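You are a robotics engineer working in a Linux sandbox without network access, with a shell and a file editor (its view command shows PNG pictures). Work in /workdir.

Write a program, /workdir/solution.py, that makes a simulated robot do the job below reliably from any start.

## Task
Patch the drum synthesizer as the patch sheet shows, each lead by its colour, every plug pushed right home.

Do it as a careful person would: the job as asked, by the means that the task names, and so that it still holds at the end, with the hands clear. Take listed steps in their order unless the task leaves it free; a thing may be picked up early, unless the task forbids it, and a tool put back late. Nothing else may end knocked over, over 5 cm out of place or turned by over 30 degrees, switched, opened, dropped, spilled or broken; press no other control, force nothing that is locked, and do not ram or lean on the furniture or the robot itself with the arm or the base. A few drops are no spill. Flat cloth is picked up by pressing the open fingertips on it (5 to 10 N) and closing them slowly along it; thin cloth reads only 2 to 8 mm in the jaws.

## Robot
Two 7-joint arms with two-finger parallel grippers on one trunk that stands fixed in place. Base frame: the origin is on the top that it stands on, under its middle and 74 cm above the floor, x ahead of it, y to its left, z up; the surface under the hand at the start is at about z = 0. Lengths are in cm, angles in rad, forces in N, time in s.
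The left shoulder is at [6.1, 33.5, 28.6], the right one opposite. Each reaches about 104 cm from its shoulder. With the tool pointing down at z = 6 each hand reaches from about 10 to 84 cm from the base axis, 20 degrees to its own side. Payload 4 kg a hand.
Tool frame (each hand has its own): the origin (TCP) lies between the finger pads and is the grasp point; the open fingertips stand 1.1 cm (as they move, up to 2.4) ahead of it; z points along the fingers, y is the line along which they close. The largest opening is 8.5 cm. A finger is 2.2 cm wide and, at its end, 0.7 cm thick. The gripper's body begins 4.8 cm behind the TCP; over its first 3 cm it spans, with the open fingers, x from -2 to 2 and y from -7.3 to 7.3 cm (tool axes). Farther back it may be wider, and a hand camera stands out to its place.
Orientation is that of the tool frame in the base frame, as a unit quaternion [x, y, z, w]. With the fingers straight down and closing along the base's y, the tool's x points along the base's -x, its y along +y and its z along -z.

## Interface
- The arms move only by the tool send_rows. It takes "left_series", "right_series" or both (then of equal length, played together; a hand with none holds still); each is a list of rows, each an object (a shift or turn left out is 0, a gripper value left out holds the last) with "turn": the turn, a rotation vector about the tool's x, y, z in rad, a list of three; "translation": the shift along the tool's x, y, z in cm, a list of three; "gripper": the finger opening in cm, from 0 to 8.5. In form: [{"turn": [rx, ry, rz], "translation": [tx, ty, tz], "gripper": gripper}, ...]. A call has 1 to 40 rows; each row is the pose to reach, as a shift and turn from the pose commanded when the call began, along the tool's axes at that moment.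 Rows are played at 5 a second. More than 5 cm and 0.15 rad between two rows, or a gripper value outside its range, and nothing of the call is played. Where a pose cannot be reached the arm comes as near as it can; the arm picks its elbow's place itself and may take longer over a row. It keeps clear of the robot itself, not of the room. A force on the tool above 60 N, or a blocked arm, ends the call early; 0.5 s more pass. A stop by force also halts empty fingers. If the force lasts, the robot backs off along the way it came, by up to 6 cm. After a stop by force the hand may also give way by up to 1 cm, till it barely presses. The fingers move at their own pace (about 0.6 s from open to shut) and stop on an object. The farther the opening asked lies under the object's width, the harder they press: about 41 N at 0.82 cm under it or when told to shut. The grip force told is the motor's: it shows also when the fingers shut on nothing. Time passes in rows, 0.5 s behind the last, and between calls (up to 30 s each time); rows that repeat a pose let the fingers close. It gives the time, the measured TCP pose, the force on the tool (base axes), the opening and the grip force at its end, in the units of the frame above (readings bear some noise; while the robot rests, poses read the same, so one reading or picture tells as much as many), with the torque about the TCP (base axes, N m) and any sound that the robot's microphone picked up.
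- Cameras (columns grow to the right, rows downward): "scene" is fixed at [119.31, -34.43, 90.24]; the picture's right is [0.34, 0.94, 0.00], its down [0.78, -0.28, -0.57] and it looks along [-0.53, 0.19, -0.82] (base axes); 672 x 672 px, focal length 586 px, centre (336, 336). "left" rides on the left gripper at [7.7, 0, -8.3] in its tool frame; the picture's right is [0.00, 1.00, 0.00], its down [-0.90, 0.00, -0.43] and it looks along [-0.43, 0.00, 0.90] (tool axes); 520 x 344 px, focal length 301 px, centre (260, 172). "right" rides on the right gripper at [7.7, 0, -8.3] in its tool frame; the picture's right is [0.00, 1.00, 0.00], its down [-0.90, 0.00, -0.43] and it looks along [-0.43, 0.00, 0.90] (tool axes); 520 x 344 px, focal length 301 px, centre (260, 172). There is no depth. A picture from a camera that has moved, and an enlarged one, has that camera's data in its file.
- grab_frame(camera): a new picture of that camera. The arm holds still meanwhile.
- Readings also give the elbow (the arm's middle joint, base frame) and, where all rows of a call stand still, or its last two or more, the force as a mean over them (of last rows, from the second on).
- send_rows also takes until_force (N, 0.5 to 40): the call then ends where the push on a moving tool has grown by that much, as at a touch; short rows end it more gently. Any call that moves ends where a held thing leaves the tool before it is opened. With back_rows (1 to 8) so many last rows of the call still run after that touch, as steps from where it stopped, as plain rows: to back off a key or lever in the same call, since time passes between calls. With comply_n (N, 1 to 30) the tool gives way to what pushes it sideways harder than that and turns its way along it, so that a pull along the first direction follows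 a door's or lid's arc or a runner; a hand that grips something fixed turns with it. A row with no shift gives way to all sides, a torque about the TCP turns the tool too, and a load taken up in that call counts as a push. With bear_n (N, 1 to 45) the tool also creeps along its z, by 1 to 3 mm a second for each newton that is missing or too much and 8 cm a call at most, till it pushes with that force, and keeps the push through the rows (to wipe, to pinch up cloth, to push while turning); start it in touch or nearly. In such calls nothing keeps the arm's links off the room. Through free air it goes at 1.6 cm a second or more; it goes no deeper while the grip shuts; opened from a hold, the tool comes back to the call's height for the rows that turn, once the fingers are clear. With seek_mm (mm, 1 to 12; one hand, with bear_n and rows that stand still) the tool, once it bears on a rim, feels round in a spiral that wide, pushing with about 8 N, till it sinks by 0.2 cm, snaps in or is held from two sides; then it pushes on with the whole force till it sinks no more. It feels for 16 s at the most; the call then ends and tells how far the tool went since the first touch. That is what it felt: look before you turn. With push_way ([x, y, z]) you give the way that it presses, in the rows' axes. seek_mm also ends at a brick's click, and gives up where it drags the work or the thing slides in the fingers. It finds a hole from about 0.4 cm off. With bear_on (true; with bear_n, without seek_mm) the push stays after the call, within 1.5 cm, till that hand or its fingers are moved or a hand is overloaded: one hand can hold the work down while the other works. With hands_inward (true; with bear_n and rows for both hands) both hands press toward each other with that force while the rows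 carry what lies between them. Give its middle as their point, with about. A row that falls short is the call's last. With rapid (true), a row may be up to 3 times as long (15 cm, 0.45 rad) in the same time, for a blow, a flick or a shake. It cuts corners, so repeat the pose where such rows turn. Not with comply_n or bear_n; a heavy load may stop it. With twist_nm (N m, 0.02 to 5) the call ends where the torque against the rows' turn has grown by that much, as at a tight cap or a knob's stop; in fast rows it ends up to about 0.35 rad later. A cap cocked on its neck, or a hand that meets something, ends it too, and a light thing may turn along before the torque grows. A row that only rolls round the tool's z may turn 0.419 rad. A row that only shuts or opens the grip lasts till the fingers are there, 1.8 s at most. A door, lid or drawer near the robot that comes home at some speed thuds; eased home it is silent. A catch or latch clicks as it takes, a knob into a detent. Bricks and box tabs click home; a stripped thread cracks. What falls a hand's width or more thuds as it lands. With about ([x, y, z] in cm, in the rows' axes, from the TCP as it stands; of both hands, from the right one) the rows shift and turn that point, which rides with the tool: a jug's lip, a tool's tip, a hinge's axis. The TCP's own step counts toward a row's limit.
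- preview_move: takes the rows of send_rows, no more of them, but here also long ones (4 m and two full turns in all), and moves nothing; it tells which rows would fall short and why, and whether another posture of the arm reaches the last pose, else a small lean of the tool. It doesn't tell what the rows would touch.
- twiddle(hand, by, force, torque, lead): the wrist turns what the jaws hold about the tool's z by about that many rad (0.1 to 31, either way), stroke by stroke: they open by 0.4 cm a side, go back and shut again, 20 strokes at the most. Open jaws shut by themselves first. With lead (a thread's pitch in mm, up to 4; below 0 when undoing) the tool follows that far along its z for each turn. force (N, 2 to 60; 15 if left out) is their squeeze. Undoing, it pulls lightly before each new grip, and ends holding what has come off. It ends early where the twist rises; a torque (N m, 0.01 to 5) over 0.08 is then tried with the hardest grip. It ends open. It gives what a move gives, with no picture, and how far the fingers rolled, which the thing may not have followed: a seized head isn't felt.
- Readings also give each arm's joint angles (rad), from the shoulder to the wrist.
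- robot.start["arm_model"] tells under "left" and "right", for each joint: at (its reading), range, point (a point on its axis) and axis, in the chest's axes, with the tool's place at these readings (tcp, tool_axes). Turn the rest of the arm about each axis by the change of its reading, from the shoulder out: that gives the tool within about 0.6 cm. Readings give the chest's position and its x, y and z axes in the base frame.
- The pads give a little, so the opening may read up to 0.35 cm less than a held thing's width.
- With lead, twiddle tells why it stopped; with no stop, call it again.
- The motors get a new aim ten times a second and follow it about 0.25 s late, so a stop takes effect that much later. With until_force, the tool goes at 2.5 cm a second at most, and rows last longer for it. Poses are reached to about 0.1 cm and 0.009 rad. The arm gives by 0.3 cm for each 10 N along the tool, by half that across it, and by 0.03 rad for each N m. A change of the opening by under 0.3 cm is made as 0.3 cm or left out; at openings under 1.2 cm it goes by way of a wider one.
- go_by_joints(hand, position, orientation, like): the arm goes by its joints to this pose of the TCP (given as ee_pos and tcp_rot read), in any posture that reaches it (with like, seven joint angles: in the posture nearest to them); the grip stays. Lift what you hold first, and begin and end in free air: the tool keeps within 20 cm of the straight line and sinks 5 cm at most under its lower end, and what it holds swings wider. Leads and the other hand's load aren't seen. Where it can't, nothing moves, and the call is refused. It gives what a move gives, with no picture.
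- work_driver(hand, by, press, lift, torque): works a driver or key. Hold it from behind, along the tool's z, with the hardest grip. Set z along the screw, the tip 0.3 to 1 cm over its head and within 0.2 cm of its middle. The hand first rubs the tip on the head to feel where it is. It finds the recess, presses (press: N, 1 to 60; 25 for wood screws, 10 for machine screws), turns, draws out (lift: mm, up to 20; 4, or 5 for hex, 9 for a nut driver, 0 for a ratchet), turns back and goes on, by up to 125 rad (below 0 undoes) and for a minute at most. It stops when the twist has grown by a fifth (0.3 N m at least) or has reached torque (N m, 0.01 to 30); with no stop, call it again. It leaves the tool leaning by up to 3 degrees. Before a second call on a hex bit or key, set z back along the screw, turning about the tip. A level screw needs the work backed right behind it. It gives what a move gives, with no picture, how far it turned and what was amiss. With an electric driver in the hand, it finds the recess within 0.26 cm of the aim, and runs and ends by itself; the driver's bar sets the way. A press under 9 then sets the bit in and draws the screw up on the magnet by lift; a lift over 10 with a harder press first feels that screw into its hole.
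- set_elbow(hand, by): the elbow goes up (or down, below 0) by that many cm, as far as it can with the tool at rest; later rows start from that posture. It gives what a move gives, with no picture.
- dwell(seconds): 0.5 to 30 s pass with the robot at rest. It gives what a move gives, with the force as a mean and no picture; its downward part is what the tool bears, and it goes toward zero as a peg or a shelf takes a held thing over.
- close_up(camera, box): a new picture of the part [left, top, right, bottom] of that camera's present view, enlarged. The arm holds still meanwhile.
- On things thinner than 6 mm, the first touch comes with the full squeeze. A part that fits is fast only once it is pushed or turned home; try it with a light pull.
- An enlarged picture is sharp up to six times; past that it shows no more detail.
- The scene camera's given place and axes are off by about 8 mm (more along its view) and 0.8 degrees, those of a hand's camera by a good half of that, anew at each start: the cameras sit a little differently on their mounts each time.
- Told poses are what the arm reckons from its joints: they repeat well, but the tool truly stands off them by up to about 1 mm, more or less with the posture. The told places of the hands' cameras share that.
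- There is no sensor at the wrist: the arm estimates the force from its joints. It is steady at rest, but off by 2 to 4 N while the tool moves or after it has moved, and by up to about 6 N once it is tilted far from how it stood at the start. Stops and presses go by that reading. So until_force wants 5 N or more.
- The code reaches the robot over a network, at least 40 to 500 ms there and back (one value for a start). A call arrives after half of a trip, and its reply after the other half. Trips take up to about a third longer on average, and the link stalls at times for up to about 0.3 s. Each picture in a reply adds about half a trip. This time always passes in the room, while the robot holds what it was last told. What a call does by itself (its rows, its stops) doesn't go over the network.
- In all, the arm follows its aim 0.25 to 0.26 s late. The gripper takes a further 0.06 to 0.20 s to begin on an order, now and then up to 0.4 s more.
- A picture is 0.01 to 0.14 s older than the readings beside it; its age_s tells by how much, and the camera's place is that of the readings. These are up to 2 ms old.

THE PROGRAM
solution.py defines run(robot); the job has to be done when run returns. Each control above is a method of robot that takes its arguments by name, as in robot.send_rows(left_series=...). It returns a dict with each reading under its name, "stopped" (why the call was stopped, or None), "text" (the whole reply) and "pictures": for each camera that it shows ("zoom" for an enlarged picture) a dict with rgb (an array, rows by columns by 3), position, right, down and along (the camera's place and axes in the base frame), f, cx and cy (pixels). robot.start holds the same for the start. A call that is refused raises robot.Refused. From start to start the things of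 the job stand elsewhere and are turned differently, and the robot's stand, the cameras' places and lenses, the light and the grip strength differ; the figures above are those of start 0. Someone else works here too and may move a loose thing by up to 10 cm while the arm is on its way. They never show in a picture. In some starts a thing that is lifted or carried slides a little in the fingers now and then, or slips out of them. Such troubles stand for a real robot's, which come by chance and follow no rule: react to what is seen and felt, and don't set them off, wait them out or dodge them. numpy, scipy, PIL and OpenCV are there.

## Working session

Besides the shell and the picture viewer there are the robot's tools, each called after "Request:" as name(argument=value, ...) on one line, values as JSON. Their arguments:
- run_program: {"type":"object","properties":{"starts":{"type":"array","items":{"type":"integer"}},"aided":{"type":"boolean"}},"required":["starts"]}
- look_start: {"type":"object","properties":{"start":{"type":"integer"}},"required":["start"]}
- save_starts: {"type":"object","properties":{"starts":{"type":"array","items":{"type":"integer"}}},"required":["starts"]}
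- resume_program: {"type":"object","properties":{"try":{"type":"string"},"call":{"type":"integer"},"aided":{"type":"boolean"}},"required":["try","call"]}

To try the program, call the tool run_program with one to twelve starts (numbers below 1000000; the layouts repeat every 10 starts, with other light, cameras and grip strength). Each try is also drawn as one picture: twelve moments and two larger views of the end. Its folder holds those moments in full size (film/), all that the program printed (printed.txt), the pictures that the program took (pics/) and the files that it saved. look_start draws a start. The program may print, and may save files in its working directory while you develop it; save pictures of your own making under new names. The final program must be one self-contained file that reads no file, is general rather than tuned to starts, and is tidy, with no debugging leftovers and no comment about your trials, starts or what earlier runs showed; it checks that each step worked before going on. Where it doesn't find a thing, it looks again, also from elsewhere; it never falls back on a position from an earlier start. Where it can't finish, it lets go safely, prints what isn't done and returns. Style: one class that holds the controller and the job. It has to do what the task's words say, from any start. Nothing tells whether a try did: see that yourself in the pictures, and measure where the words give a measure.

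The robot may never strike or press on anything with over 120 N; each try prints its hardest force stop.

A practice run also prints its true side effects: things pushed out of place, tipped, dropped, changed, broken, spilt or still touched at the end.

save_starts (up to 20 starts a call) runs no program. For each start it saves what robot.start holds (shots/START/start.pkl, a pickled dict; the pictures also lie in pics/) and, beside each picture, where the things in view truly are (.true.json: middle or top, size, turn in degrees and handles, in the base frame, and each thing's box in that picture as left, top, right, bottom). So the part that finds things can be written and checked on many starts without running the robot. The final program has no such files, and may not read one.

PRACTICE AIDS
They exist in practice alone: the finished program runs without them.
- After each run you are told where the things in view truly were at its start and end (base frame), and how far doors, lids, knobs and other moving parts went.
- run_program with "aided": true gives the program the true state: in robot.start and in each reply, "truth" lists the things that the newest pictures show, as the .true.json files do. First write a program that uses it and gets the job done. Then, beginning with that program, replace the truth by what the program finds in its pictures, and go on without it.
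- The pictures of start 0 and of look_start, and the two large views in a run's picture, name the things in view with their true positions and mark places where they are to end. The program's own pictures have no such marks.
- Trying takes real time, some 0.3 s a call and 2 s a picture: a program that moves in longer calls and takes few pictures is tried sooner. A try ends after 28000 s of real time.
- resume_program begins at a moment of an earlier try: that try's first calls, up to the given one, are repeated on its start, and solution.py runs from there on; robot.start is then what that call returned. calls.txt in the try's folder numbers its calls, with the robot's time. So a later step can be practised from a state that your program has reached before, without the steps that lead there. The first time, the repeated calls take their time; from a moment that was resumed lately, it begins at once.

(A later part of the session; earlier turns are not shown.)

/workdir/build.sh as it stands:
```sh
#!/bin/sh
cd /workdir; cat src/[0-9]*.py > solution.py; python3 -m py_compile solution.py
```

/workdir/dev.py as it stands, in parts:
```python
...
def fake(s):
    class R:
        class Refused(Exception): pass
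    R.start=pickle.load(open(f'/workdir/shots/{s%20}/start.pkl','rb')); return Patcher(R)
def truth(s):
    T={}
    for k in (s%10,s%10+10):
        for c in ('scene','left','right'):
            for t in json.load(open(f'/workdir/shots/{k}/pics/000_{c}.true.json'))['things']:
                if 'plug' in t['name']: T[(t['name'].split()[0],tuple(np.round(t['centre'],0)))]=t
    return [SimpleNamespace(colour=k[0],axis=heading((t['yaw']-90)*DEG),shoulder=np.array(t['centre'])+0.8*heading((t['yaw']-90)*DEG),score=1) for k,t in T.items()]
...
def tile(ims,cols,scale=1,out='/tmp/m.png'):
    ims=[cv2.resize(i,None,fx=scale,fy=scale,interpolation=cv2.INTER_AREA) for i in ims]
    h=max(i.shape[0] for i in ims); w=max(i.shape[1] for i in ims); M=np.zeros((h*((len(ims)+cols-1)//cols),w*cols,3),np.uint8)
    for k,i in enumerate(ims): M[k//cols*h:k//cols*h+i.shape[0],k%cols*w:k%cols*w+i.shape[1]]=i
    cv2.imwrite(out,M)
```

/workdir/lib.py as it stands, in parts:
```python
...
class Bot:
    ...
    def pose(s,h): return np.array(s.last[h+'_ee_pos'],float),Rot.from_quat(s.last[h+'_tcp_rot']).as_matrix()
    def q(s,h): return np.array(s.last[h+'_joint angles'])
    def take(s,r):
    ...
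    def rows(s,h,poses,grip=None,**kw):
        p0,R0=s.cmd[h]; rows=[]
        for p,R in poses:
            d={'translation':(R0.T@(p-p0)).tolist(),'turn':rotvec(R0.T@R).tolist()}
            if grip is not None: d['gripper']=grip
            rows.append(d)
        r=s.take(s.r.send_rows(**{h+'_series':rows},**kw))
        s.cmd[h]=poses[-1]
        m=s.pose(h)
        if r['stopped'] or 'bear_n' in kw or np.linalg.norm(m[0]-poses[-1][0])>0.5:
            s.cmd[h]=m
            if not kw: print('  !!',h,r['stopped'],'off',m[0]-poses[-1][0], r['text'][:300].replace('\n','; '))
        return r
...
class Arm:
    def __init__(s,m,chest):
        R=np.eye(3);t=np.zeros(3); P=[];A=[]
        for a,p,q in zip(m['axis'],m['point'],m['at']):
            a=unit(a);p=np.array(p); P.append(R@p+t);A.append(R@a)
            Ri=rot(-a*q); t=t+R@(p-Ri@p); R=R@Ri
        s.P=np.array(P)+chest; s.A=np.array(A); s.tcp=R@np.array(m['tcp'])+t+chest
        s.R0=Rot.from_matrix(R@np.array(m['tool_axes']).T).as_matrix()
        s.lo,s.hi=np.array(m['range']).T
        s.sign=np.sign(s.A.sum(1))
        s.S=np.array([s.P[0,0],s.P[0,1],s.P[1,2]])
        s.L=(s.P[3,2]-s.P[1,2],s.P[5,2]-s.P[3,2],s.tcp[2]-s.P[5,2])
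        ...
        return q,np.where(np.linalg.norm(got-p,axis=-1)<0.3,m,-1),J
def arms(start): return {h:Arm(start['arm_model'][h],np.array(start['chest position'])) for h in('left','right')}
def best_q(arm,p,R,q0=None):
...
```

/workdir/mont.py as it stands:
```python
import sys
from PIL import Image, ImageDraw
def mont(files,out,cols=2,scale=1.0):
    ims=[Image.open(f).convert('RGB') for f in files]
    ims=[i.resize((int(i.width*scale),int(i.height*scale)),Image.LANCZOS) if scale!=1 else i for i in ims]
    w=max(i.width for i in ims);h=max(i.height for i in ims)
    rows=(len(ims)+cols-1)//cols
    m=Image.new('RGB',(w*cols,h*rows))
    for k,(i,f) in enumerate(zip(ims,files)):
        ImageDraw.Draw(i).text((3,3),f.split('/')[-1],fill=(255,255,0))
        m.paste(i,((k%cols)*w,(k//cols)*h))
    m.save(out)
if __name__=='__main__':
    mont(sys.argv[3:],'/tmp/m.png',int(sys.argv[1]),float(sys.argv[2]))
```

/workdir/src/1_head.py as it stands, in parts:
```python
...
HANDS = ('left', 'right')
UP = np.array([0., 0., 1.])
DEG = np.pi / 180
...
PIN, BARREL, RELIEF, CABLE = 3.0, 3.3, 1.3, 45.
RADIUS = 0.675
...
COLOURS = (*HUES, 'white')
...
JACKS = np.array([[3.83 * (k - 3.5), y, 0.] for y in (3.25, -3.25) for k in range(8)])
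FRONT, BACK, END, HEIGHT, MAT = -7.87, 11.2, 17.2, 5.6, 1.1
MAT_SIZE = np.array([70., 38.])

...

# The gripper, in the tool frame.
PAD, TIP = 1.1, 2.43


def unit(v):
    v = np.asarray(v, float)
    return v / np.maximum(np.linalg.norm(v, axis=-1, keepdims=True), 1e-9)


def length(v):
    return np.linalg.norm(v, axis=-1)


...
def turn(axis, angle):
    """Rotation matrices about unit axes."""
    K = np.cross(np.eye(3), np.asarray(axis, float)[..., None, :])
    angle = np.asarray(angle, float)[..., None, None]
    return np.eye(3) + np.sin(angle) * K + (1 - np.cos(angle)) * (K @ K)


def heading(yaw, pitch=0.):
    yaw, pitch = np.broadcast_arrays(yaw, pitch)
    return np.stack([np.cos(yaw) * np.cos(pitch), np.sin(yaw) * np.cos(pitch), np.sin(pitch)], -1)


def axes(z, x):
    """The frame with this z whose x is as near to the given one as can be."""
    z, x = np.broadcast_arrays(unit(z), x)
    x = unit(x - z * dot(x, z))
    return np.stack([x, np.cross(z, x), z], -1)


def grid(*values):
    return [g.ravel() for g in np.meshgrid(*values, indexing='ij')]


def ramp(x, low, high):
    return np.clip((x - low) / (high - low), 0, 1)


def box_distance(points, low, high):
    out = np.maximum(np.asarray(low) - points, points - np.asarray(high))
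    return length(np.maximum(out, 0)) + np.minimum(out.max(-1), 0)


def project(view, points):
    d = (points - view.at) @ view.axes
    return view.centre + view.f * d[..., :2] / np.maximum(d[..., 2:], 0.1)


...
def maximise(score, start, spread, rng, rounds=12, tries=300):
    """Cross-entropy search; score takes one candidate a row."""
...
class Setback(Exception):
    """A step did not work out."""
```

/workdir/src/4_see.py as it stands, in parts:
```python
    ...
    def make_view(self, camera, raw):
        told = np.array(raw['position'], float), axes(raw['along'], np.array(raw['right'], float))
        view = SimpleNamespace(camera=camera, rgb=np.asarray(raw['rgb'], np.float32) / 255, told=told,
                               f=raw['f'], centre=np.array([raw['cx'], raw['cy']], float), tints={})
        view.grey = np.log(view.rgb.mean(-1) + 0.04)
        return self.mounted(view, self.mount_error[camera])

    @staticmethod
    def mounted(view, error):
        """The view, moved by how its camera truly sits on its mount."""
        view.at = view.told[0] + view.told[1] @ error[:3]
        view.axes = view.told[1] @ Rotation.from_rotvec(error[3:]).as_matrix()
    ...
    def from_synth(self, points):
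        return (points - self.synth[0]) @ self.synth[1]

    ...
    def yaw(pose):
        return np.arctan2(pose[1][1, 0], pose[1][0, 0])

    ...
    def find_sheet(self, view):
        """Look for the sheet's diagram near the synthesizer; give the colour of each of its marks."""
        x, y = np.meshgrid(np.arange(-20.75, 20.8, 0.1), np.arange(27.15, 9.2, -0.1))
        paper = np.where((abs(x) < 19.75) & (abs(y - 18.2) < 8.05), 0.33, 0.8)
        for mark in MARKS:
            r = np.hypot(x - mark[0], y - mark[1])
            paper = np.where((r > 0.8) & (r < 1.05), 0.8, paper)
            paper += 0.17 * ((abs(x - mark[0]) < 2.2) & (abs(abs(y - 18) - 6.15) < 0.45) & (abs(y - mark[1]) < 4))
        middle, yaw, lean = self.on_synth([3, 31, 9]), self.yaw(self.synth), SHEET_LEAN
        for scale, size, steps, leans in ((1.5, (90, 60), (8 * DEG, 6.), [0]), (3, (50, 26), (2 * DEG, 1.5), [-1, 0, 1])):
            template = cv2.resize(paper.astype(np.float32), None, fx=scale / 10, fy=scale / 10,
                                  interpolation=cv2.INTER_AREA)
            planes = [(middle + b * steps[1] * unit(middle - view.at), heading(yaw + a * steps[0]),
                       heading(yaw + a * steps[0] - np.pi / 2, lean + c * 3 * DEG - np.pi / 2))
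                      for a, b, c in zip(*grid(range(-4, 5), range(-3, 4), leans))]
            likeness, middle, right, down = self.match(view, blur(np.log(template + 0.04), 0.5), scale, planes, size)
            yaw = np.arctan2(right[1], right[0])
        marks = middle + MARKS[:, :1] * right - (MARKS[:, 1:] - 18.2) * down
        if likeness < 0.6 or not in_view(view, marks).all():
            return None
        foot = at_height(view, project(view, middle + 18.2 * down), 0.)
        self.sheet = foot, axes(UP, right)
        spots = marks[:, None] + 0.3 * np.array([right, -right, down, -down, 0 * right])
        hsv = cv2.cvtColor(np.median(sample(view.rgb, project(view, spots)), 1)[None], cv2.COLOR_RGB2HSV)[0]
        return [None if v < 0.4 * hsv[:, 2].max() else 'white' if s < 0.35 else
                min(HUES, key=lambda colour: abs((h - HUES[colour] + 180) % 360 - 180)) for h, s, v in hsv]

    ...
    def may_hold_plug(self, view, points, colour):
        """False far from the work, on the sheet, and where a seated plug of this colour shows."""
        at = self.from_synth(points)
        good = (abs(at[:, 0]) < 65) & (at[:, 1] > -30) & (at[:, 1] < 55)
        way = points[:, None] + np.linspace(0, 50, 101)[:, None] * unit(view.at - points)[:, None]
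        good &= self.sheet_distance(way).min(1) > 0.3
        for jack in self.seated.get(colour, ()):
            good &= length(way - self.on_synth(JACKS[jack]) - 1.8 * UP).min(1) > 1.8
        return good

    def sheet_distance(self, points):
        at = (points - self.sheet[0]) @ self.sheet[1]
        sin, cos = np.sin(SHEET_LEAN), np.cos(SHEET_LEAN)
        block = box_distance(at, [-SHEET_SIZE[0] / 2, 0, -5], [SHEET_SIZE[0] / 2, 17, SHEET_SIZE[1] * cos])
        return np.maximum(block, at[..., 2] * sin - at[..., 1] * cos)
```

```bash
cd /workdir; ls runs/014_start0/pics runs/013_start1/pics; python3 mont.py 2 1 runs/014_start0/pics/00[67]_scene.png runs/014_start1/pics/00[67]_scene.png runs/014_start4/pics/00[67]_scene.png runs/014_start7/pics/00[67]_scene.png; python3 - <<'E'
import pickle,numpy as np
from dev import *
W=pickle.load(open('/tmp/world.pkl','rb'))
for s in range(10):
    P=fake(s); P.synth,P.mat,P.sheet=W[s]
    print(s,P.synth[0],round(P.yaw(P.synth)/DEG),' | '.join('%s %.0f,%.0f@%d'%(p.colour[0],*P.from_synth(p.shoulder)[:2],round((np.arctan2(p.axis[1],p.axis[0])-P.yaw(P.synth))/DEG%360)) for p in sorted(truth(s),key=lambda p:p.colour)))
E
```

```text
runs/013_start1/pics:
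000_left.json
000_left.png
000_right.json
000_right.png
000_scene.json
000_scene.png
022_zoom.json
022_zoom.png
033_zoom.json
033_zoom.png
060_left.json
060_left.png
069_zoom.json
069_zoom.png
080_zoom.json
080_zoom.png

runs/014_start0/pics:
000_left.json
000_left.png
000_right.json
000_right.png
000_scene.json
000_scene.png
007_scene.json
007_scene.png
008_zoom.json
008_zoom.png
009_zoom.json
009_zoom.png
010_zoom.json
010_zoom.png
0 [ 57.58 -13.75   6.7 ] 135 b 40,-12@270 | b 45,-12@270 | o -33,13@281 | o -29,14@281 | r -29,-4@269 | r -25,-5@269 | w -40,-7@247 | w -36,-8@247 | y 20,-12@270 | y 24,-12@270
1 [60.42 27.04  6.7 ] 180 b 40,-11@270 | b 45,-11@270 | g 30,-11@270 | o -39,1@244 | o -36,-2@240 | r -27,6@270 | r -22,6@270 | w -41,17@262 | w -37,16@262 | y 20,-11@270 | y 25,-11@270
2 [ 59.06 -20.12   6.7 ] 134 b 42,-12@270 | b 46,-12@270 | o -35,12@264 | o -31,11@264 | r -26,6@272 | r -22,6@272 | w -27,-8@308 | w -23,-5@308 | y 22,-12@270 | y 26,-12@270
3 [ 60.7 -25.7   6.7] 134 b 41,-14@270 | b 46,-14@270 | o -33,4@280 | o -29,5@280 | r -29,-6@236 | r -25,-9@236 | w -40,14@266 | w -36,14@266 | y 21,-14@270 | y 26,-14@270
4 [ 71.   -30.89   6.7 ] 134 b 43,-12@270 | b 47,-12@270 | o -36,6@294 | o -32,7@296 | r -25,7@270 | r -21,7@270 | w -28,-5@300 | w -24,-3@300 | y 22,-12@270 | y 27,-12@270
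5 [ 62.83 -17.35   6.7 ] 136 b 46,-11@270 | b 51,-11@270 | o -30,-5@280 | o -26,-5@280 | r -20,14@268 | r -16,14@268 | w -35,11@276 | w -31,11@276 | y 26,-11@270 | y 31,-11@270
6 [ 58.63 -12.68   6.7 ] 136 b 40,-11@270 | b 44,-11@270 | o -36,-5@298 | o -33,-3@298 | r -27,2@268 | r -22,2@268 | w -42,7@274 | w -37,8@276 | y 20,-11@270 | y 24,-11@270
7 [ 62.26 -21.94   6.7 ] 134 b 45,-11@270 | b 49,-11@270 | o -32,5@294 | o -29,7@300 | r -22,7@270 | r -18,7@270 | w -33,-6@284 | w -29,-5@280 | y 25,-11@270 | y 29,-11@270
8 [ 58.41 -12.53   6.7 ] 134 b 40,-10@270 | b 44,-10@270 | o -34,17@272 | o -30,17@272 | r -27,6@270 | r -23,6@270 | w -40,-5@282 | w -35,-4@282 | y 20,-10@270 | y 24,-10@270
9 [61.65 27.98  6.7 ] 180 b 42,-11@270 | b 46,-11@270 | g 36,-11@270 | o -27,9@272 | o -23,9@272 | r -27,-3@278 | r -23,-3@280 | w -39,-7@276 | w -35,-7@276 | y 22,-11@270 | y 26,-11@270
```

View /tmp/m.png

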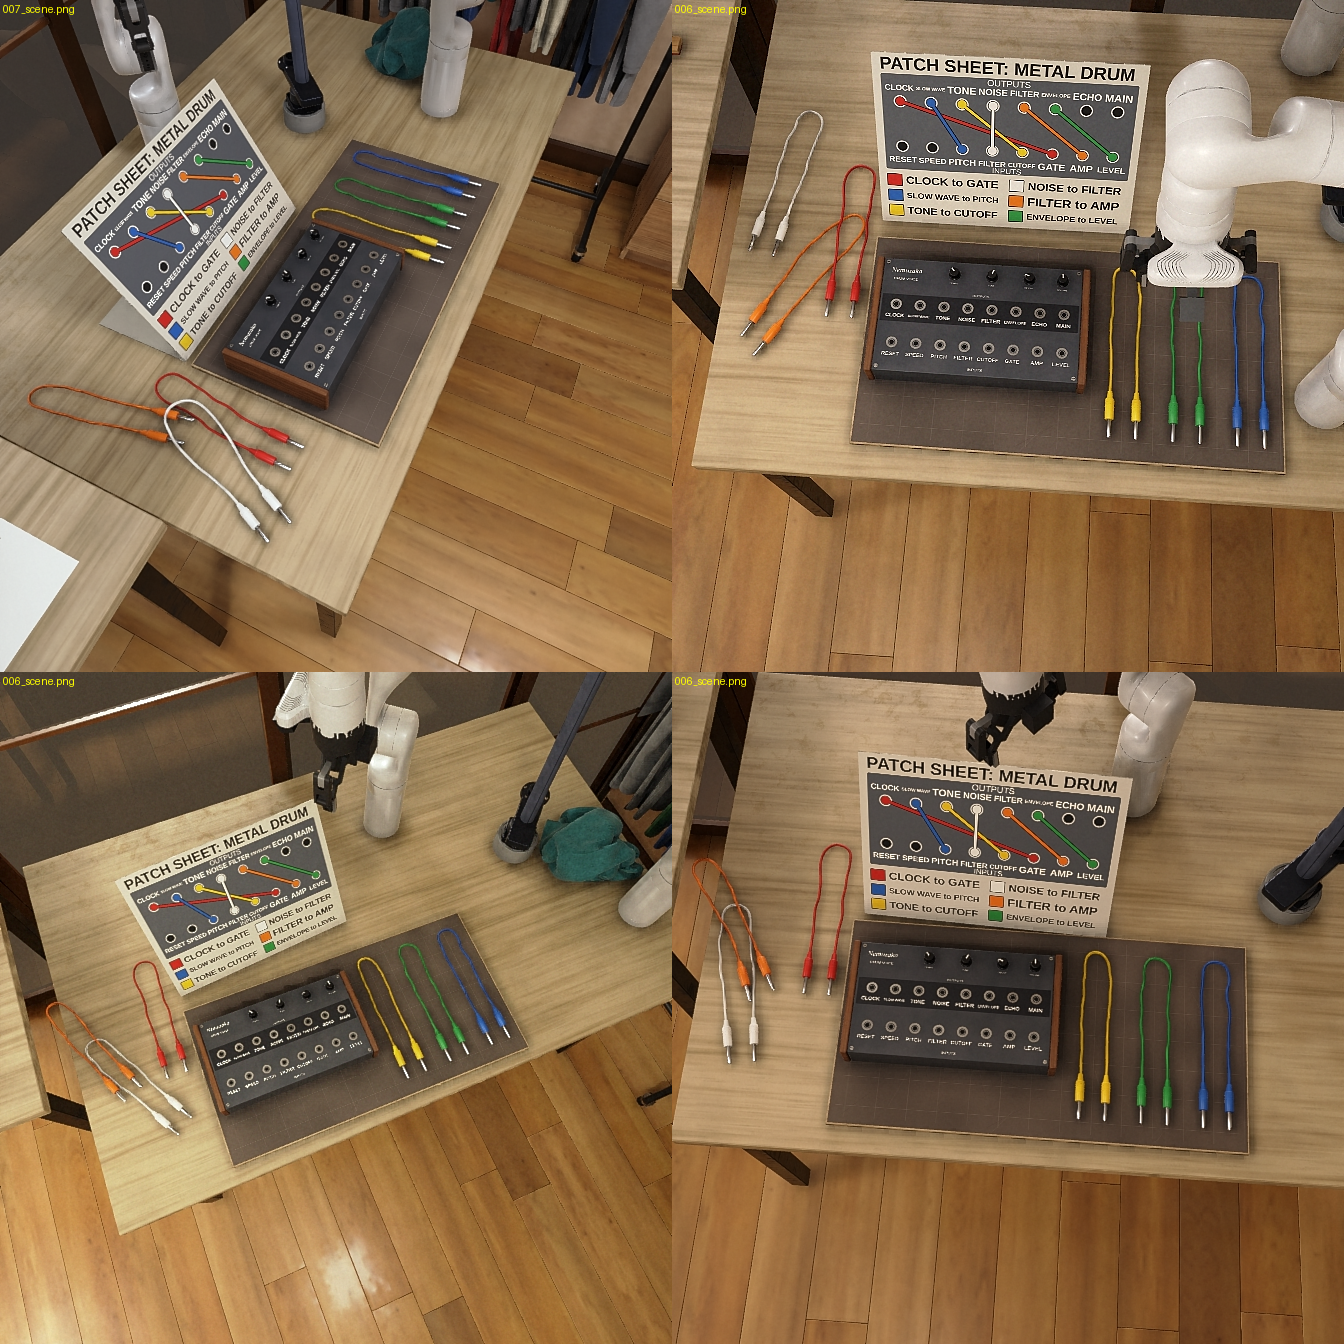

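```bash
cd /workdir; ls runs/012_start1/pics | grep png | tr '\n' ' '; python3 mont.py 4 0.8 runs/013_start1/pics/0{22,33,69,80}_zoom.png runs/012_start1/pics/*zoom.png; python3 -c "
import cv2;print(cv2.imread('/tmp/m.png').shape, cv2.imread('runs/013_start1/pics/022_zoom.png').shape)"; cat runs/013_start1/printed.txt | head -40 | cut -c1-220
```

```text
000_left.png 000_right.png 000_scene.png 004_left.png 011_zoom.png 025_zoom.png 027_left.png 030_zoom.png 036_left.png 039_left.png 046_zoom.png 060_zoom.png 062_left.png 065_zoom.png 071_left.png 074_left.png 081_zoom.png 095_zoom.png 097_left.png 100_zoom.png (1100, 1664, 3) (344, 520, 3)
jump 4.0 s, dq 1.15
wall : the force on the to 14.9 [56.0, 35.62, 7.41] F [-0.3, 1.6, 1.2] 0.0  [  2.24 -15.9    5.62] 90 [40.1, 37.9, 1.8] 180.0 90
top : the force on the to 23.0 [56.0, 33.03, 9.12] F [1.2, 1.5, 0.2] 0.0  [  4.85 -15.91   7.32] 90 [40.1, 37.9, 1.8] 180.0 90
== [35.9, 37.9, 1.8] 180.0 90
jump 3.8 s, dq 0.88
shut  34.9 [35.89, 36.15, 3.81] F [-1.2, 1.7, 0.1] 1.32  [ 0.51 -0.09  2.62] 60 [35.8, 37.9, 1.8] 180.0 90
up  36.5 [35.84, 36.11, 10.86] F [-0.4, -0.5, -1.0] 1.32  [ 0.53 -0.14  2.68] 60 [35.7, 37.9, 8.8] 180.0 90
ze 1.5  43.1 [54.09, 35.44, 9.23] F [-2.4, -0.2, 15.4] 1.32  [ 0.52 -0.1   2.69] 59 [54.0, 36.5, 6.7] -180.0 71
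ze 0.7  45.3 [53.99, 36.28, 7.27] F [-0.6, 6.9, 6.4] 1.32  [ 0.24 -0.1   2.78] 31 [53.9, 37.1, 4.6] 180.0 43
ze -0.3  46.9 [54.01, 36.12, 6.92] F [0.1, 10.8, 9.6] 1.32  [ 0.18 -0.02  2.82] 24 [54.0, 36.9, 4.2] -180.0 36
ze -0.7  48.2 [54.02, 36.11, 6.92] F [-2.3, 9.3, 17.2] 1.32  [ 0.18 -0.03  2.83] 23 [54.0, 36.9, 4.2] -180.0 36
  !! left None off [ 0.03 -0.69 -0.01] time_s: 49.4; left_ee_pos: [54.05, 36.12, 6.91]; left_tcp_rot: [0.704, 0.702, 0.076, -0.075]; left_wrist_force: [-4.2, -1.0, 17.2]; left_ft_torque: [-0.13, 0.26, 0.14]; left_gripper
  !! left None off [-0.15  0.21 -0.99] time_s: 51.0; left_ee_pos: [53.9, 36.33, 14.92]; left_tcp_rot: [0.704, 0.703, 0.074, -0.074]; left_wrist_force: [-1.0, 0.0, 1.3]; left_ft_torque: [-0.05, -0.19, -0.09]; left_gripper
off  51.0 [53.9, 36.33, 14.92] F [-1.0, 0.0, 1.3] 1.32  [ 0.19 -0.1   2.82] 24 [53.8, 37.1, 12.2] -180.0 36
hover [0.35, 0, 0]  55.0 [67.56, 24.4, 13.65] F [0.1, -0.3, 0.6] 1.32  [ 0.16 -0.07  2.83] 24 [67.5, 23.4, 11.0] -180.0 0
in  the force on the too 57.2 [67.44, 24.39, 13.09] F [1.4, 0.3, 0.5] 1.32  [ 0.14 -0.04  2.77] 24 [67.4, 23.4, 10.5] -180.0 0
seek  it sank and bears ag 62.8 [67.21, 24.48, 11.14] F [-1.0, 0.4, -0.5] 1.32  [ 0.17 -0.09  2.72] 26 [67.1, 23.5, 8.6] -179.0 1
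home : the force on the to 65.8 [67.22, 24.45, 10.09] F [0.8, -0.2, 0.1] 1.32 snap [ 0.13 -0.1   2.79] 26 [67.1, 23.4, 7.5] -179.0 1
out  67.5 [67.25, 24.41, 14.05] F [-0.1, -0.9, 0.3] 1.32 pop [ 0.15 -0.03  2.74] 25 [67.2, 23.4, 11.5] -179.0 0
hover [0, 0.35, 0]  70.0 [67.15, 24.78, 13.53] F [-0.2, 0.3, 0.9] 1.32  [ 0.12 -0.06  2.84] 25 [67.1, 23.7, 10.9] -179.0 0
in  the force on the too 72.0 [67.08, 24.65, 12.94] F [-0.6, -1.0, 1.2] 1.32  [ 0.12 -0.08  2.75] 26 [67.0, 23.6, 10.4] -179.0 1
seek  it sank and bears ag 76.2 [67.21, 24.54, 11.19] F [0.3, -3.0, 1.4] 1.32  [ 0.18 -0.09  2.79] 27 [67.1, 23.5, 8.6] -179.0 1
home : the force on the to 79.2 [67.2, 24.5, 10.07] F [0.0, -1.1, 1.6] 1.32 snap [ 0.12 -0.09  2.79] 27 [67.1, 23.4, 7.5] -179.0 1
out  81.0 [67.2, 24.5, 14.0] F [0.3, -0.8, -1.7] 1.32 pop [ 0.18 -0.08  2.69] 26 [67.1, 23.5, 11.5] -179.0 0
hover [0, -0.5, 0]  83.4 [67.14, 23.97, 13.54] F [0.3, -1.8, 1.4] 1.32  [ 0.14 -0.04  2.75] 27 [67.1, 22.9, 11.0] -179.0 1
in  the force on the too 85.5 [67.14, 23.96, 13.06] F [-0.4, -1.6, 1.4] 1.32  [ 0.15 -0.04  2.77] 26 [67.1, 22.9, 10.5] -179.0 0
seek  it sank and bears ag 94.4 [67.14, 24.56, 11.13] F [0.1, 1.1, 0.7] 1.32  [ 0.16 -0.05  2.74] 27 [67.1, 23.5, 8.6] -179.0 1
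home : the force on the to 97.5 [67.16, 24.52, 9.99] F [0.6, -2.5, 0.9] 1.32 snap [ 0.19 -0.06  2.68] 27 [67.1, 23.5, 7.5] -179.0 1
left  100.8 [67.1, 24.55, 19.97] F [-0.1, -0.6, -2.6] 2.4  [ 4.48 -0.03 11.69] 27 [67.1, 23.4, 7.5] -179.0 1
== [41.9, 38.1, 1.8] 5.0 90
jump 11.1 s, dq 3.18
shut  118.3 [41.71, 39.72, 3.63] F [0.3, 0.9, -0.2] 1.4  [1.72 0.06 1.83] 89 [41.8, 38.0, 1.8] 7.0 89
up  119.8 [41.76, 39.72, 10.61] F [-1.0, -1.2, 0.2] 1.4  [1.72 0.11 1.81] 89 [41.8, 38.0, 8.8] 7.0 89
ze 1.5  130.2 [54.04, 35.55, 8.51] F [1.5, 0.6, 2.7] 1.36  [ 1.8  -0.05  1.92] 79 [54.0, 37.7, 7.0] 178.0 91
ze 0.7  131.8 [54.0, 35.72, 7.71] F [1.7, -0.8, 2.8] 1.32  [ 1.79 -0.01  2.12] 96 [54.0, 37.9, 6.0] 178.0 108
ze 0.0  133.4 [53.97, 35.93, 6.95] F [0.7, 2.0, 0.4] 1.32  [ 1.76 -0.07  2.16] 103 [53.9, 38.1, 5.2] 179.0 115
ze -0.4  134.8 [54.04, 35.92, 6.62] F [1.0, 0.8, 0.1] 1.32  [ 1.76 -0.05  2.23] 103 [54.0, 38.1, 4.8] 178.0 115
off  137.7 [53.98, 36.69, 15.65] F [-0.5, -0.4, 0.9] 1.32  [ 1.7  -0.09  2.15] 103 [53.9, 38.8, 13.9] 179.0 115
  !! left stopped in row 25 (left hand): the force on the tool passed its limit at 79 N (the readings are from after the stop); the commanded pose is now the measured one off [-1.73   2.787  4.595] time_s: 144.9; left_ee
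  !! left stopped in row 3 (left hand): the force on the tool passed its limit at 76 N (the readings are from after the stop); the commanded pose is now the measured one off [-1.65   2.767  7.045] time_s: 146.3; left_ee_
```

View /tmp/m.png

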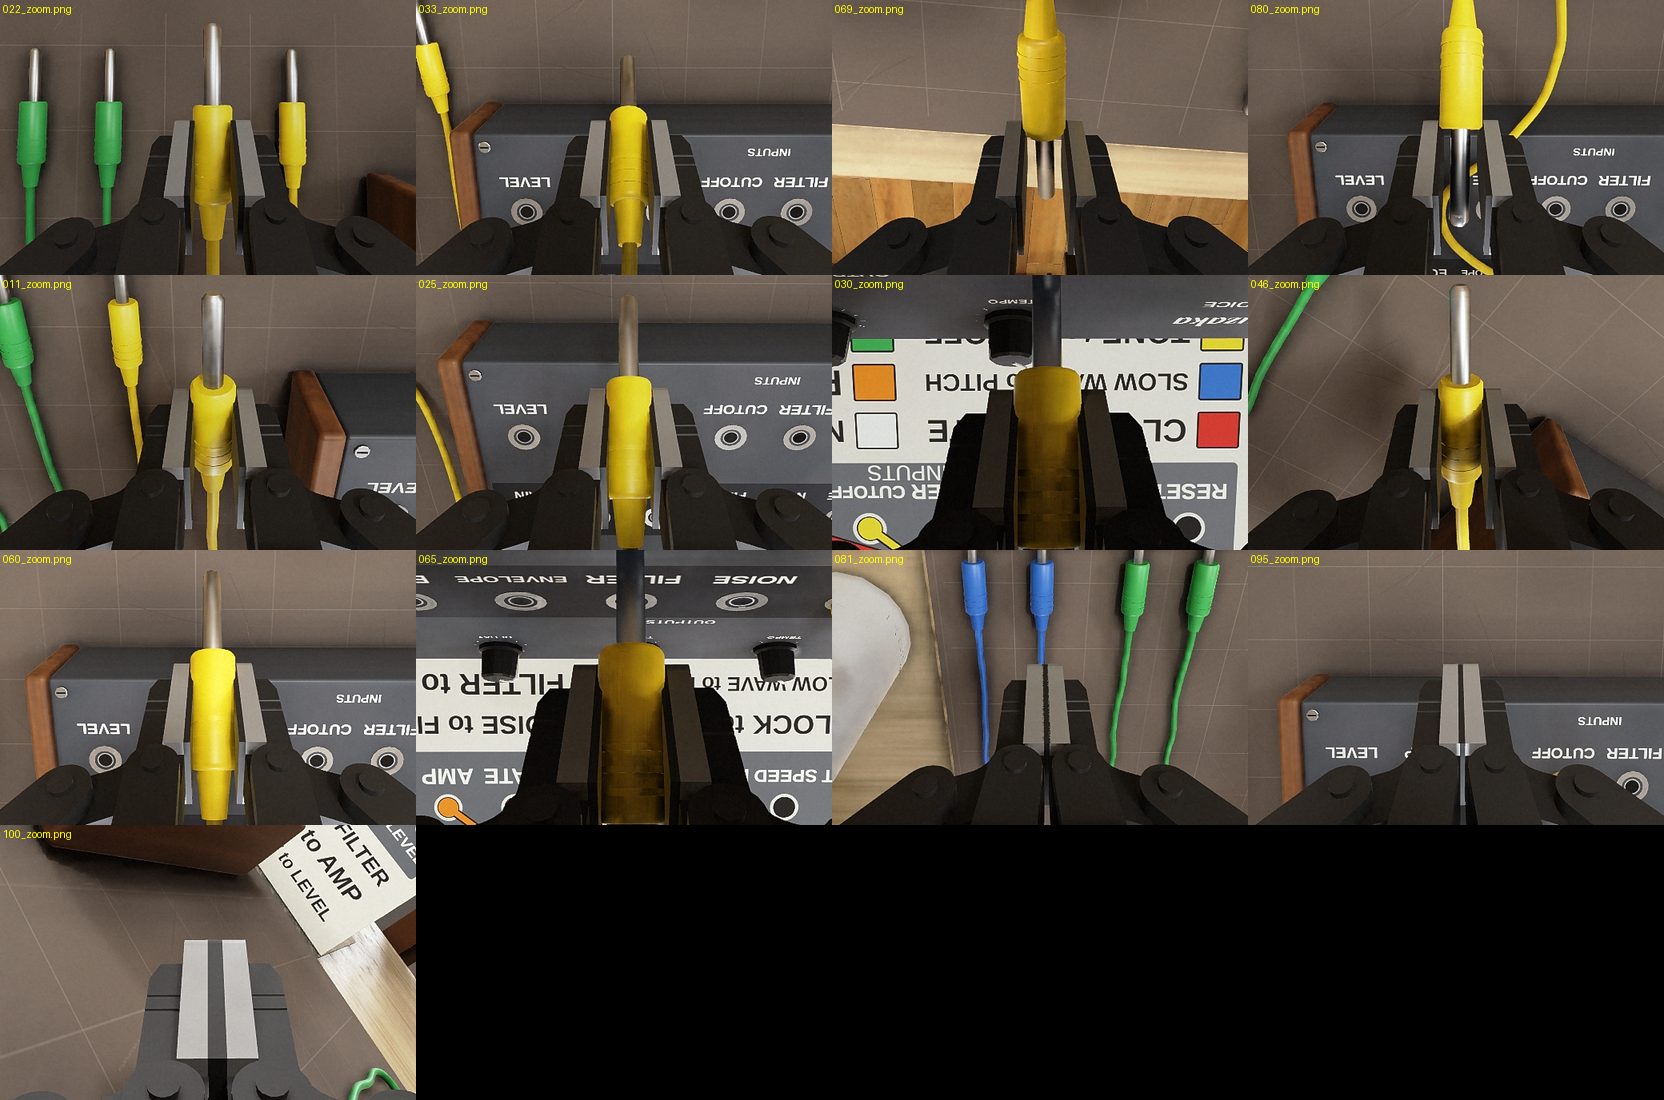

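```bash
cd /workdir
python3 - <<'E'
import re
s=open('src/1_head.py').read()
s=s.replace("MAT_SIZE = np.array([70., 38.])","""MAT_SIZE = np.array([68., 36.])
SYNTH_PARTS = (((-END, FRONT, -9), (END, BACK, 0)), ((-6, 7.3, 0), (14.5, 9.9, 2)),
               ((-END, FRONT - 0.4, -9), (1.4 - END, BACK, 0.4)), ((END - 1.4, FRONT - 0.4, -9), (END, BACK, 0.4)))
LOOPS = (-END - 3, FRONT - 3, -9), (END + 3, BACK, 10)""")
s=s.replace("""# The gripper, in the tool frame.
PAD, TIP = 1.1, 2.43
""","""# The gripper, in the tool frame. Sections of the fingers: z, half width in x, thickness in y.
PAD, TIP = 1.1, 2.43
SECTIONS = ((TIP, PAD, 0.68), (1.75, PAD, 1.35), (0.7, PAD, 1.35), (-0.4, PAD, 1.35), (-1.5, 1.4, 1.45),
            (-2.1, 1.4, 2.85), (-3.6, 1.75, 3.9), (-5.1, 1.75, 4.9), (-6.6, 1.75, 5.95), (-8.4, 2., 5.95))
BALLS = np.array([[0, 0, -6.8, 2], [0, 0, -12.5, 4.3], [0, 0, -17, 4.8], [0, 0, -22, 4.8], [-3.7, 0, -10.3, 2.6],
                  [8.2, 0, -10, 2.2], [5.5, 2.2, -15.4, 3.2], [5.5, -2.2, -15.4, 3.2]])
GRIP_AT, AJAR = 1.3, 2.4
REST = np.array([0, -0.12, 0, 1.35, 0, 1.95, np.pi / 2])
""")
s=s.replace("def grid(*values):","""def tool(yaw, tilt):
    \"\"\"Tool axes with x towards yaw and the fingers tilted that way from straight down.\"\"\"
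    return axes(heading(yaw, tilt - np.pi / 2), heading(yaw, tilt))


def bearing(v):
    return np.arctan2(v[..., 1], v[..., 0])


def grid(*values):""")
s=s.replace("def project(view, points):","""def rod_distance(points, rods):
    \"\"\"The distance to the nearest of some rods, each given by its two ends and its radius.\"\"\"
    nearest = np.full(points.shape[:-1], np.inf)
    for a, b, radius in rods:
        along = np.clip((points - a) @ (b - a) / np.sum((b - a) ** 2), 0, 1)
        nearest = np.minimum(nearest, length(points - a - along[..., None] * (b - a)) - radius)
    return nearest


def project(view, points):""")
s=s.replace("""def length(v):
    return np.linalg.norm(v, axis=-1)""","""def length(v):
    return np.sqrt(np.einsum('...i,...i', v, v))""")
open('src/1_head.py','w').write(s)

s=open('src/4_see.py').read()
s=s.replace("""        for jack in self.seated.get(colour, ()):
""","""        for jack in self.seated.intersection(self.patch.get(colour, ())):
""")
s=s.replace("""    @staticmethod
    def yaw(pose):
        return np.arctan2(pose[1][1, 0], pose[1][0, 0])
""","""    @staticmethod
    def yaw(pose):
        return bearing(pose[1][:, 0])
""").replace("yaw = np.arctan2(right[1], right[0])","yaw = bearing(right)").replace("/ 0.3]]","/ 0.1]]")
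open('src/4_see.py','w').write(s)
E
cat > src/2_init.py <<'E'
class Patcher:
    """The controller of both arms, and the job."""

    def __init__(self, robot):
        self.robot, self.readings = robot, robot.start
        self.rng = np.random.default_rng(0)
        self.arms = {hand: self.read_arm(hand) for hand in HANDS}
        self.aim = {hand: self.pose(hand) for hand in HANDS}
        self.hand, self.held, self.anchor = HANDS[0], None, None
        self.mount_error = {camera: np.zeros(6) for camera in ('scene', *HANDS)}
        self.first_view = {camera: self.make_view(camera, raw) for camera, raw in robot.start['pictures'].items()}
        self.mount = {}
        for hand in HANDS:
            (p, R), (at, turned) = self.pose(hand), self.first_view[hand].told
            self.mount[hand] = R.T @ (at - p), R.T @ turned
        self.synth = self.mat = self.sheet = None
        self.sightings, self.patch, self.seated, self.loose = [], {}, set(), {}
        self.setbacks = dict.fromkeys(COLOURS, 0)
        self.popped = False

E
cat > src/3_move.py <<'E'
    # ------------------------------------------------------------------ controller

    def pose(self, hand=None):
        hand = hand or self.hand
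        return (np.array(self.readings[hand + '_ee_pos'], float),
                Rotation.from_quat(self.readings[hand + '_tcp_rot']).as_matrix())

    def angles(self, hand=None):
        return np.array(self.readings[(hand or self.hand) + '_joint angles'], float)

    def opening(self):
        return self.readings[self.hand + '_gripper_width']

    def heard(self, sound):
        return sound in str(self.readings.get('heard'))

    def command(self, control, aim, **arguments):
        """Make a call that moves the working hand; tell whether it was stopped."""
        self.readings = control(**arguments)
        stopped = bool(self.readings['stopped'])
        self.aim[self.hand] = self.pose() if stopped or 'bear_n' in arguments else aim
        self.popped |= self.heard('pop')
        if self.held and self.opening() < 0.9:
            self.held = None
            raise Setback('the plug slipped out of the fingers')
        return stopped

    def rows(self, poses, opening=None, **options):
        p, R = self.aim[self.hand]
        grip = {} if opening is None else {'gripper': float(opening)}
        series = [{'translation': ((at - p) @ R).tolist(),
                   'turn': Rotation.from_matrix(R.T @ turned).as_rotvec().tolist(), **grip} for at, turned in poses]
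        return self.command(self.robot.send_rows, poses[-1], **{self.hand + '_series': series}, **options)

    def grip(self, opening):
        self.rows([self.aim[self.hand]], opening)

    def slide(self, p, R=None, step=2.5, **options):
        """Go straight to a pose; tell whether something stopped the hand."""
        start, turned = self.aim[self.hand]
        spin = np.zeros(3) if R is None else Rotation.from_matrix(turned.T @ R).as_rotvec()
        count = int(max(length(p - start) / step, length(spin) / 0.1)) + 1
        poses = [(start + t * (p - start), turned @ turn(unit(spin), t * length(spin)))
                 for t in np.arange(1, count + 1) / count]
        return any(self.rows(poses[k:k + 40], **options) for k in range(0, count, 40))

    def move(self, p, R=None, **options):
        """Go straight to a pose through free air."""
        if self.slide(p, R, **options):
            raise Setback('the hand met something')
        if length(self.pose()[0] - p) > 1:
            self.jump(self.angles(), self.pose())
            raise Setback('the arm fell short')

    def rise(self, by, **options):
        self.move(self.aim[self.hand][0] + by * UP, **options)

    def jump(self, q, pose=None, halvings=2):
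        """Go by the joints, in pieces short enough to stay near the straight line between the postures."""
        start = self.angles()
        count = int(abs(q - start)[:6].max() / 1.1) + 1
        for k in range(1, count + 1):
            node = start + (q - start) * k / count
            p, R = pose if pose and k == count else self.forward(node)[:2]
            try:
                stopped = self.command(self.robot.go_by_joints, (p, R), hand=self.hand, position=p.tolist(),
                                       orientation=Rotation.from_matrix(R).as_quat().tolist(), like=node.tolist())
            except self.robot.Refused:
                if not halvings:
                    raise Setback('the arm has no way there') from None
                self.jump((self.angles() + node) / 2, None, halvings - 1)
                self.jump(node, (p, R), halvings - 1)
                continue
            if stopped:
                raise Setback('the arm met something')

    # ------------------------------------------------------------------ kinematics

    def read_arm(self, hand):
        """The joints and the tool of an arm with all its angles at zero."""
        model, chest = self.robot.start['arm_model'][hand], np.array(self.robot.start['chest position'])
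        R, t, points, ways = np.eye(3), np.zeros(3), [], []
        for axis, point, angle in zip(unit(model['axis']), np.array(model['point']), model['at']):
            points.append(R @ point + t + chest)
            ways.append(R @ axis)
            back = turn(axis, -angle)
            R, t = R @ back, t + R @ (point - back @ point)
        tcp, turned = R @ model['tcp'] + t + chest, R @ np.transpose(model['tool_axes'])
        return SimpleNamespace(points=points, ways=ways, tcp=tcp, axes=axes(turned[:, 2], turned[:, 0]),
                               range=np.transpose(model['range']), shoulder=np.array([*points[0][:2], points[1][2]]),
                               links=np.diff([points[1][2], points[3][2], points[5][2], tcp[2]]))

    def forward(self, q, hand=None):
        """The tool's position and axes at these joint angles, and the places of the joints."""
        arm = self.arms[hand or self.hand]
        R, t, joints = np.eye(3), np.zeros(q.shape[:-1] + (3,)), []
        for point, way, angle in zip(arm.points, arm.ways, np.moveaxis(q, -1, 0)):
            joints.append(R @ point + t)
            R = R @ turn(way, angle)
            t = joints[-1] - R @ point
        return R @ arm.tcp + t, R @ arm.axes, np.stack(joints, -2)

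    def inverse(self, p, R, swing, flip):
        """Joint angles for a pose with the elbow swung from upright, as if the links had no offsets."""
        def euler(M, sign):
            return np.stack([np.arctan2(sign * M[..., 1, 2], sign * M[..., 0, 2]),
                             sign * np.arccos(np.clip(M[..., 2, 2], -1, 1)),
                             np.arctan2(sign * M[..., 2, 1], -sign * M[..., 2, 0])], -1)

        arm = self.arms[self.hand]
        upper, fore, hand = arm.links
        reach = p - hand * R[..., 2] - arm.shoulder
        far, way = np.clip(length(reach), upper - fore + 0.01, upper + fore - 0.01), unit(reach)
        bend = np.arccos((far ** 2 - upper ** 2 - fore ** 2) / (2 * upper * fore))
        rise = np.arccos((far ** 2 + upper ** 2 - fore ** 2) / (2 * far * upper))[..., None]
        side = unit(np.cross(UP, way))
        out = np.cos(swing)[..., None] * np.cross(way, side) + np.sin(swing)[..., None] * side
        frame = axes(np.cos(rise) * way + np.sin(rise) * out, way)
        one, other = euler(frame, 1), euler(frame, -1)
        shoulder = np.where(abs(one).sum(-1, keepdims=True) < abs(other).sum(-1, keepdims=True), one, other)
        wrist = euler((frame @ turn([0, 1, 0], bend)).swapaxes(-1, -2) @ R @ arm.axes.T, flip)
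        bend = np.broadcast_to(bend[..., None], wrist.shape)[..., :1]
        return np.concatenate([shoulder, bend, wrist], -1) * np.sign(np.sum(arm.ways, 1))

    # ------------------------------------------------------------------ room and ways

    def room(self, points):
        """How far points are from the synthesizer, the seated plugs, the sheet and the rest of the robot."""
        at = self.from_synth(points)
        p, _, joints = self.forward(self.angles(self.other_hand()), self.other_hand())
        rods = [(joints[1], joints[3], 6), (joints[3], joints[5], 6), (joints[5], p, 9), (0 * UP, 100 * UP, 6)]
        rods += [(arm.shoulder * [1, 1, 0], arm.shoulder, 6) for arm in self.arms.values()]
        gap = np.min([rod_distance(points, rods), self.sheet_distance(points), box_distance(at, *SYNTH_PARTS[0])], 0)
        near = box_distance(at, *SYNTH_PARTS[0]) < 9
        plugs = [(JACKS[jack], JACKS[jack] + BARREL * UP, RADIUS) for jack in self.seated]
        plugs += [(JACKS[jack], JACKS[jack] + (BARREL + RELIEF) * UP, 0.35) for jack in self.seated]
        gap[near] = np.min([gap[near], rod_distance(at[near], plugs),
                            *(box_distance(at[near], *part) for part in SYNTH_PARTS[1:])], 0)
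        return gap

    def other_hand(self):
        return HANDS[self.hand == HANDS[0]]

    @staticmethod
    def hull(p, R, opening):
        """Balls that outline the gripper at these poses: their middles and their radii."""
        points = np.array([(x * wide, side * thick, z) for z, wide, thick in SECTIONS
                           for side in (-1, 1) for x in (-1, 0, 1)])
        spread = np.sign(points[:, 1]) * np.interp(points[:, 2], (-8.4, -2), (0.1, 0.5))
        points = points + np.asarray(opening)[..., None, None] * spread[:, None] * [0, 1, 0]
        points = np.concatenate([points, np.broadcast_to(BALLS[:, :3], points.shape[:-2] + (len(BALLS), 3))], -2)
        return p[..., None, :] + points @ R.swapaxes(-1, -2), np.r_[np.zeros(len(spread)), BALLS[:, 3]]

    def hand_room(self, p, R, opening):
        points, radii = self.hull(p, R, opening)
        return (self.room(points) - radii).min(-1)

    def arm_room(self, joints):
        """The room round the links. They also stay well over the table and in front of the shoulders."""
        t = np.array([0, 0.25, 0.5, 0.75, 1])[:, None]
        elbow, wrist = joints[..., 3:4, :], joints[..., 5:6, :]
        points = np.concatenate([elbow + t * (wrist - elbow), elbow + 0.35 * (joints[..., 1:2, :] - elbow)], -2)
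        back = max(self.from_synth(arm.shoulder)[1] for arm in self.arms.values()) + 15
        return np.min([self.room(points), points[..., 2] - 5, back - self.from_synth(points)[..., 1],
                       points[..., 0] + 18], 0).min(-1) - 5

    def postures(self, p, R):
        """For each chain of poses, the cost of the best posture to follow it in, and its first joint angles."""
        swing, flip = grid(np.arange(-90, 91, 15) * DEG, (1, -1))
        p, R, aim, (low, high) = p[:, None], R[:, None], p[:, None], self.arms[self.hand].range
        for _ in range(3):
            q = self.inverse(aim, R, swing[:, None], flip[:, None])
            reached, _, joints = self.forward(q)
            aim = aim + p - reached
        margin, gap = np.minimum(q - low, high - q).min((2, 3)), self.arm_room(joints).min(2)
        good = (length(reached - p).max(2) < 0.4) & (margin > 0.08) & (gap > 1)
        good &= abs(np.diff(q, axis=2)).max((2, 3), initial=0) < 1.3
        way = abs(q[:, :, 0] - self.angles())
        cost = (0.4 * swing ** 2 + 1.5 * ramp(margin, 0.4, 0.08) ** 2 + ramp(gap, 5, 1) + 0.3 * (flip < 0)
                + 0.15 * way.max(-1) + 0.05 * way.sum(-1))
        cost = np.where(good, cost, np.inf)
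        return cost.min(1), q[np.arange(len(q)), cost.argmin(1), 0]

    def choose(self, cost, R, *places):
        """The cheapest of many ways to lead the tool, with axes R, through places; None if none can be done."""
        chains, order, best = np.stack(places, 1), np.argsort(cost), None
        order = order[np.isfinite(cost[order])]
        for k in range(0, len(order), 40):
            batch = order[k:k + 40]
            if best and best.cost < cost[batch[0]] + 0.3:
                break
            extra, q = self.postures(chains[batch], R[batch, None])
            i = (cost[batch] + extra).argmin()
            if cost[batch[i]] + extra[i] < (best.cost if best else np.inf):
                best = SimpleNamespace(cost=cost[batch[i]] + extra[i], index=batch[i], q=q[i], R=R[batch[i]],
                                       places=chains[batch[i]])
        return best

    def route(self, goal):
        """Postures that lead to the goal clear of everything, high over the leads, without straining a cable."""
        def margins(q):
            p, R, joints = self.forward(q)
            points, radii = self.hull(p, R, self.opening())
            if self.held:
                points[..., 1, :] = p + R @ self.tip(self.held)
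            points, radii = points[..., few, :], radii[few]
            hard = np.minimum(self.room(points), points[..., 2] - MAT) - radii
            soft = np.minimum(box_distance(self.from_synth(points), *LOOPS), points[..., 2] - 9) - radii
            slack = 0 * p[..., 0] if self.anchor is None else CABLE - 10 - length(p - self.anchor)
            return np.stack([np.minimum(hard.min(-1), self.arm_room(joints)), soft.min(-1), slack, 65 - p[..., 2]], -1)

        def shortfall(vias):
            nodes = np.clip(vias.reshape(len(vias), -1, 7), low + 0.1, high - 0.1)
            nodes = np.concatenate([np.tile(start, (len(nodes), 1, 1)), nodes, np.tile(goal, (len(nodes), 1, 1))], 1)
            legs = np.diff(nodes, axis=1)
            path = nodes[:, :-1, None] + np.linspace(0, 1, 15)[1:, None] * legs[:, :, None]
            return np.maximum(wanted - margins(path), 0).max((1, 2)), abs(legs).max(2).sum(1), nodes[0, 1:]

        def score(vias):
            short, way, _ = shortfall(vias)
            return -short @ [2, 0.4, 0.5, 0.2] - way

        start, (low, high) = self.angles(), self.arms[self.hand].range
        few = np.r_[0, 1, 2, 3, 5, 30, 32, 33, 35, 48, 50, 51, 53, -len(BALLS):0]
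        wanted = np.minimum([4, 0, 0, 0], margins(np.array([start, goal])).min(0) - 0.3)
        short, _, nodes = shortfall(np.zeros((1, 0)))
        for count in (1, 2):
            if np.all(short[0] < [1, 2, 3, 10]):
                break
            vias = np.linspace(start, goal, count + 2)[1:-1].ravel()
            spread = np.tile(0.3 + 0.2 * abs(goal - start), count)
            short, _, nodes = shortfall(maximise(score, vias, spread, self.rng, 6 * count, 100)[0][None])
        if short[0, 0] > min(2.5, wanted[0]) or short[0, 2] > 8:
            raise Setback('there is no clear way')
        return nodes

    def travel(self, plan):
        """Go to the first pose of a plan."""
        if not plan:
            raise Setback('it is out of reach')
        for node in self.route(plan.q)[:-1]:
            self.jump(node)
        self.jump(plan.q, (plan.places[0], plan.R))

    def rest(self, swing=0.):
        """Fold the working arm up, out of the way and out of the scene camera's view."""
        side = 1 if self.hand == 'left' else -1
        goal = REST * [1, 1, 1, 1, 1, 1, side] + [side * swing, 0, 0, 0, 0, 0, 0]
        if abs(goal - self.angles()).max() > 0.2:
            for node in self.route(goal) if self.sheet else [goal]:
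                self.jump(node)

E
python3 - <<'E'
import pickle,numpy as np
s=pickle.load(open('shots/0/start.pkl','rb'))
m=s['arm_model']['left']; print({k:np.round(v,2).tolist() for k,v in m.items() if k in('axis','range')})
print([k for k in s.keys()])
E
```

```text
{'range': [[-3.05, 3.05], [-2.2, 2.2], [-3.05, 3.05], [0.03, 2.53], [-3.05, 3.05], [-2.04, 2.04], [-3.05, 3.05]], 'axis': [[0.0, 0.0, -1.0], [0.23, 0.97, 0.0], [0.56, -0.13, 0.82], [0.56, 0.79, -0.25], [0.78, -0.6, -0.15], [0.61, 0.79, 0.0], [0.0, -0.0, -1.0]]}
['stopped', 'text', 'time_s', 'left_ee_pos', 'left_tcp_rot', 'left_wrist_force', 'left_ft_torque', 'left_gripper_width', 'left_gripper_force', 'left_joint angles', 'left_elbow', 'right_ee_pos', 'right_tcp_rot', 'right_wrist_force', 'right_ft_torque', 'right_gripper_width', 'right_gripper_force', 'right_joint angles', 'right_elbow', 'chest position', 'chest axes', 'pictures', 'arm_model']
```

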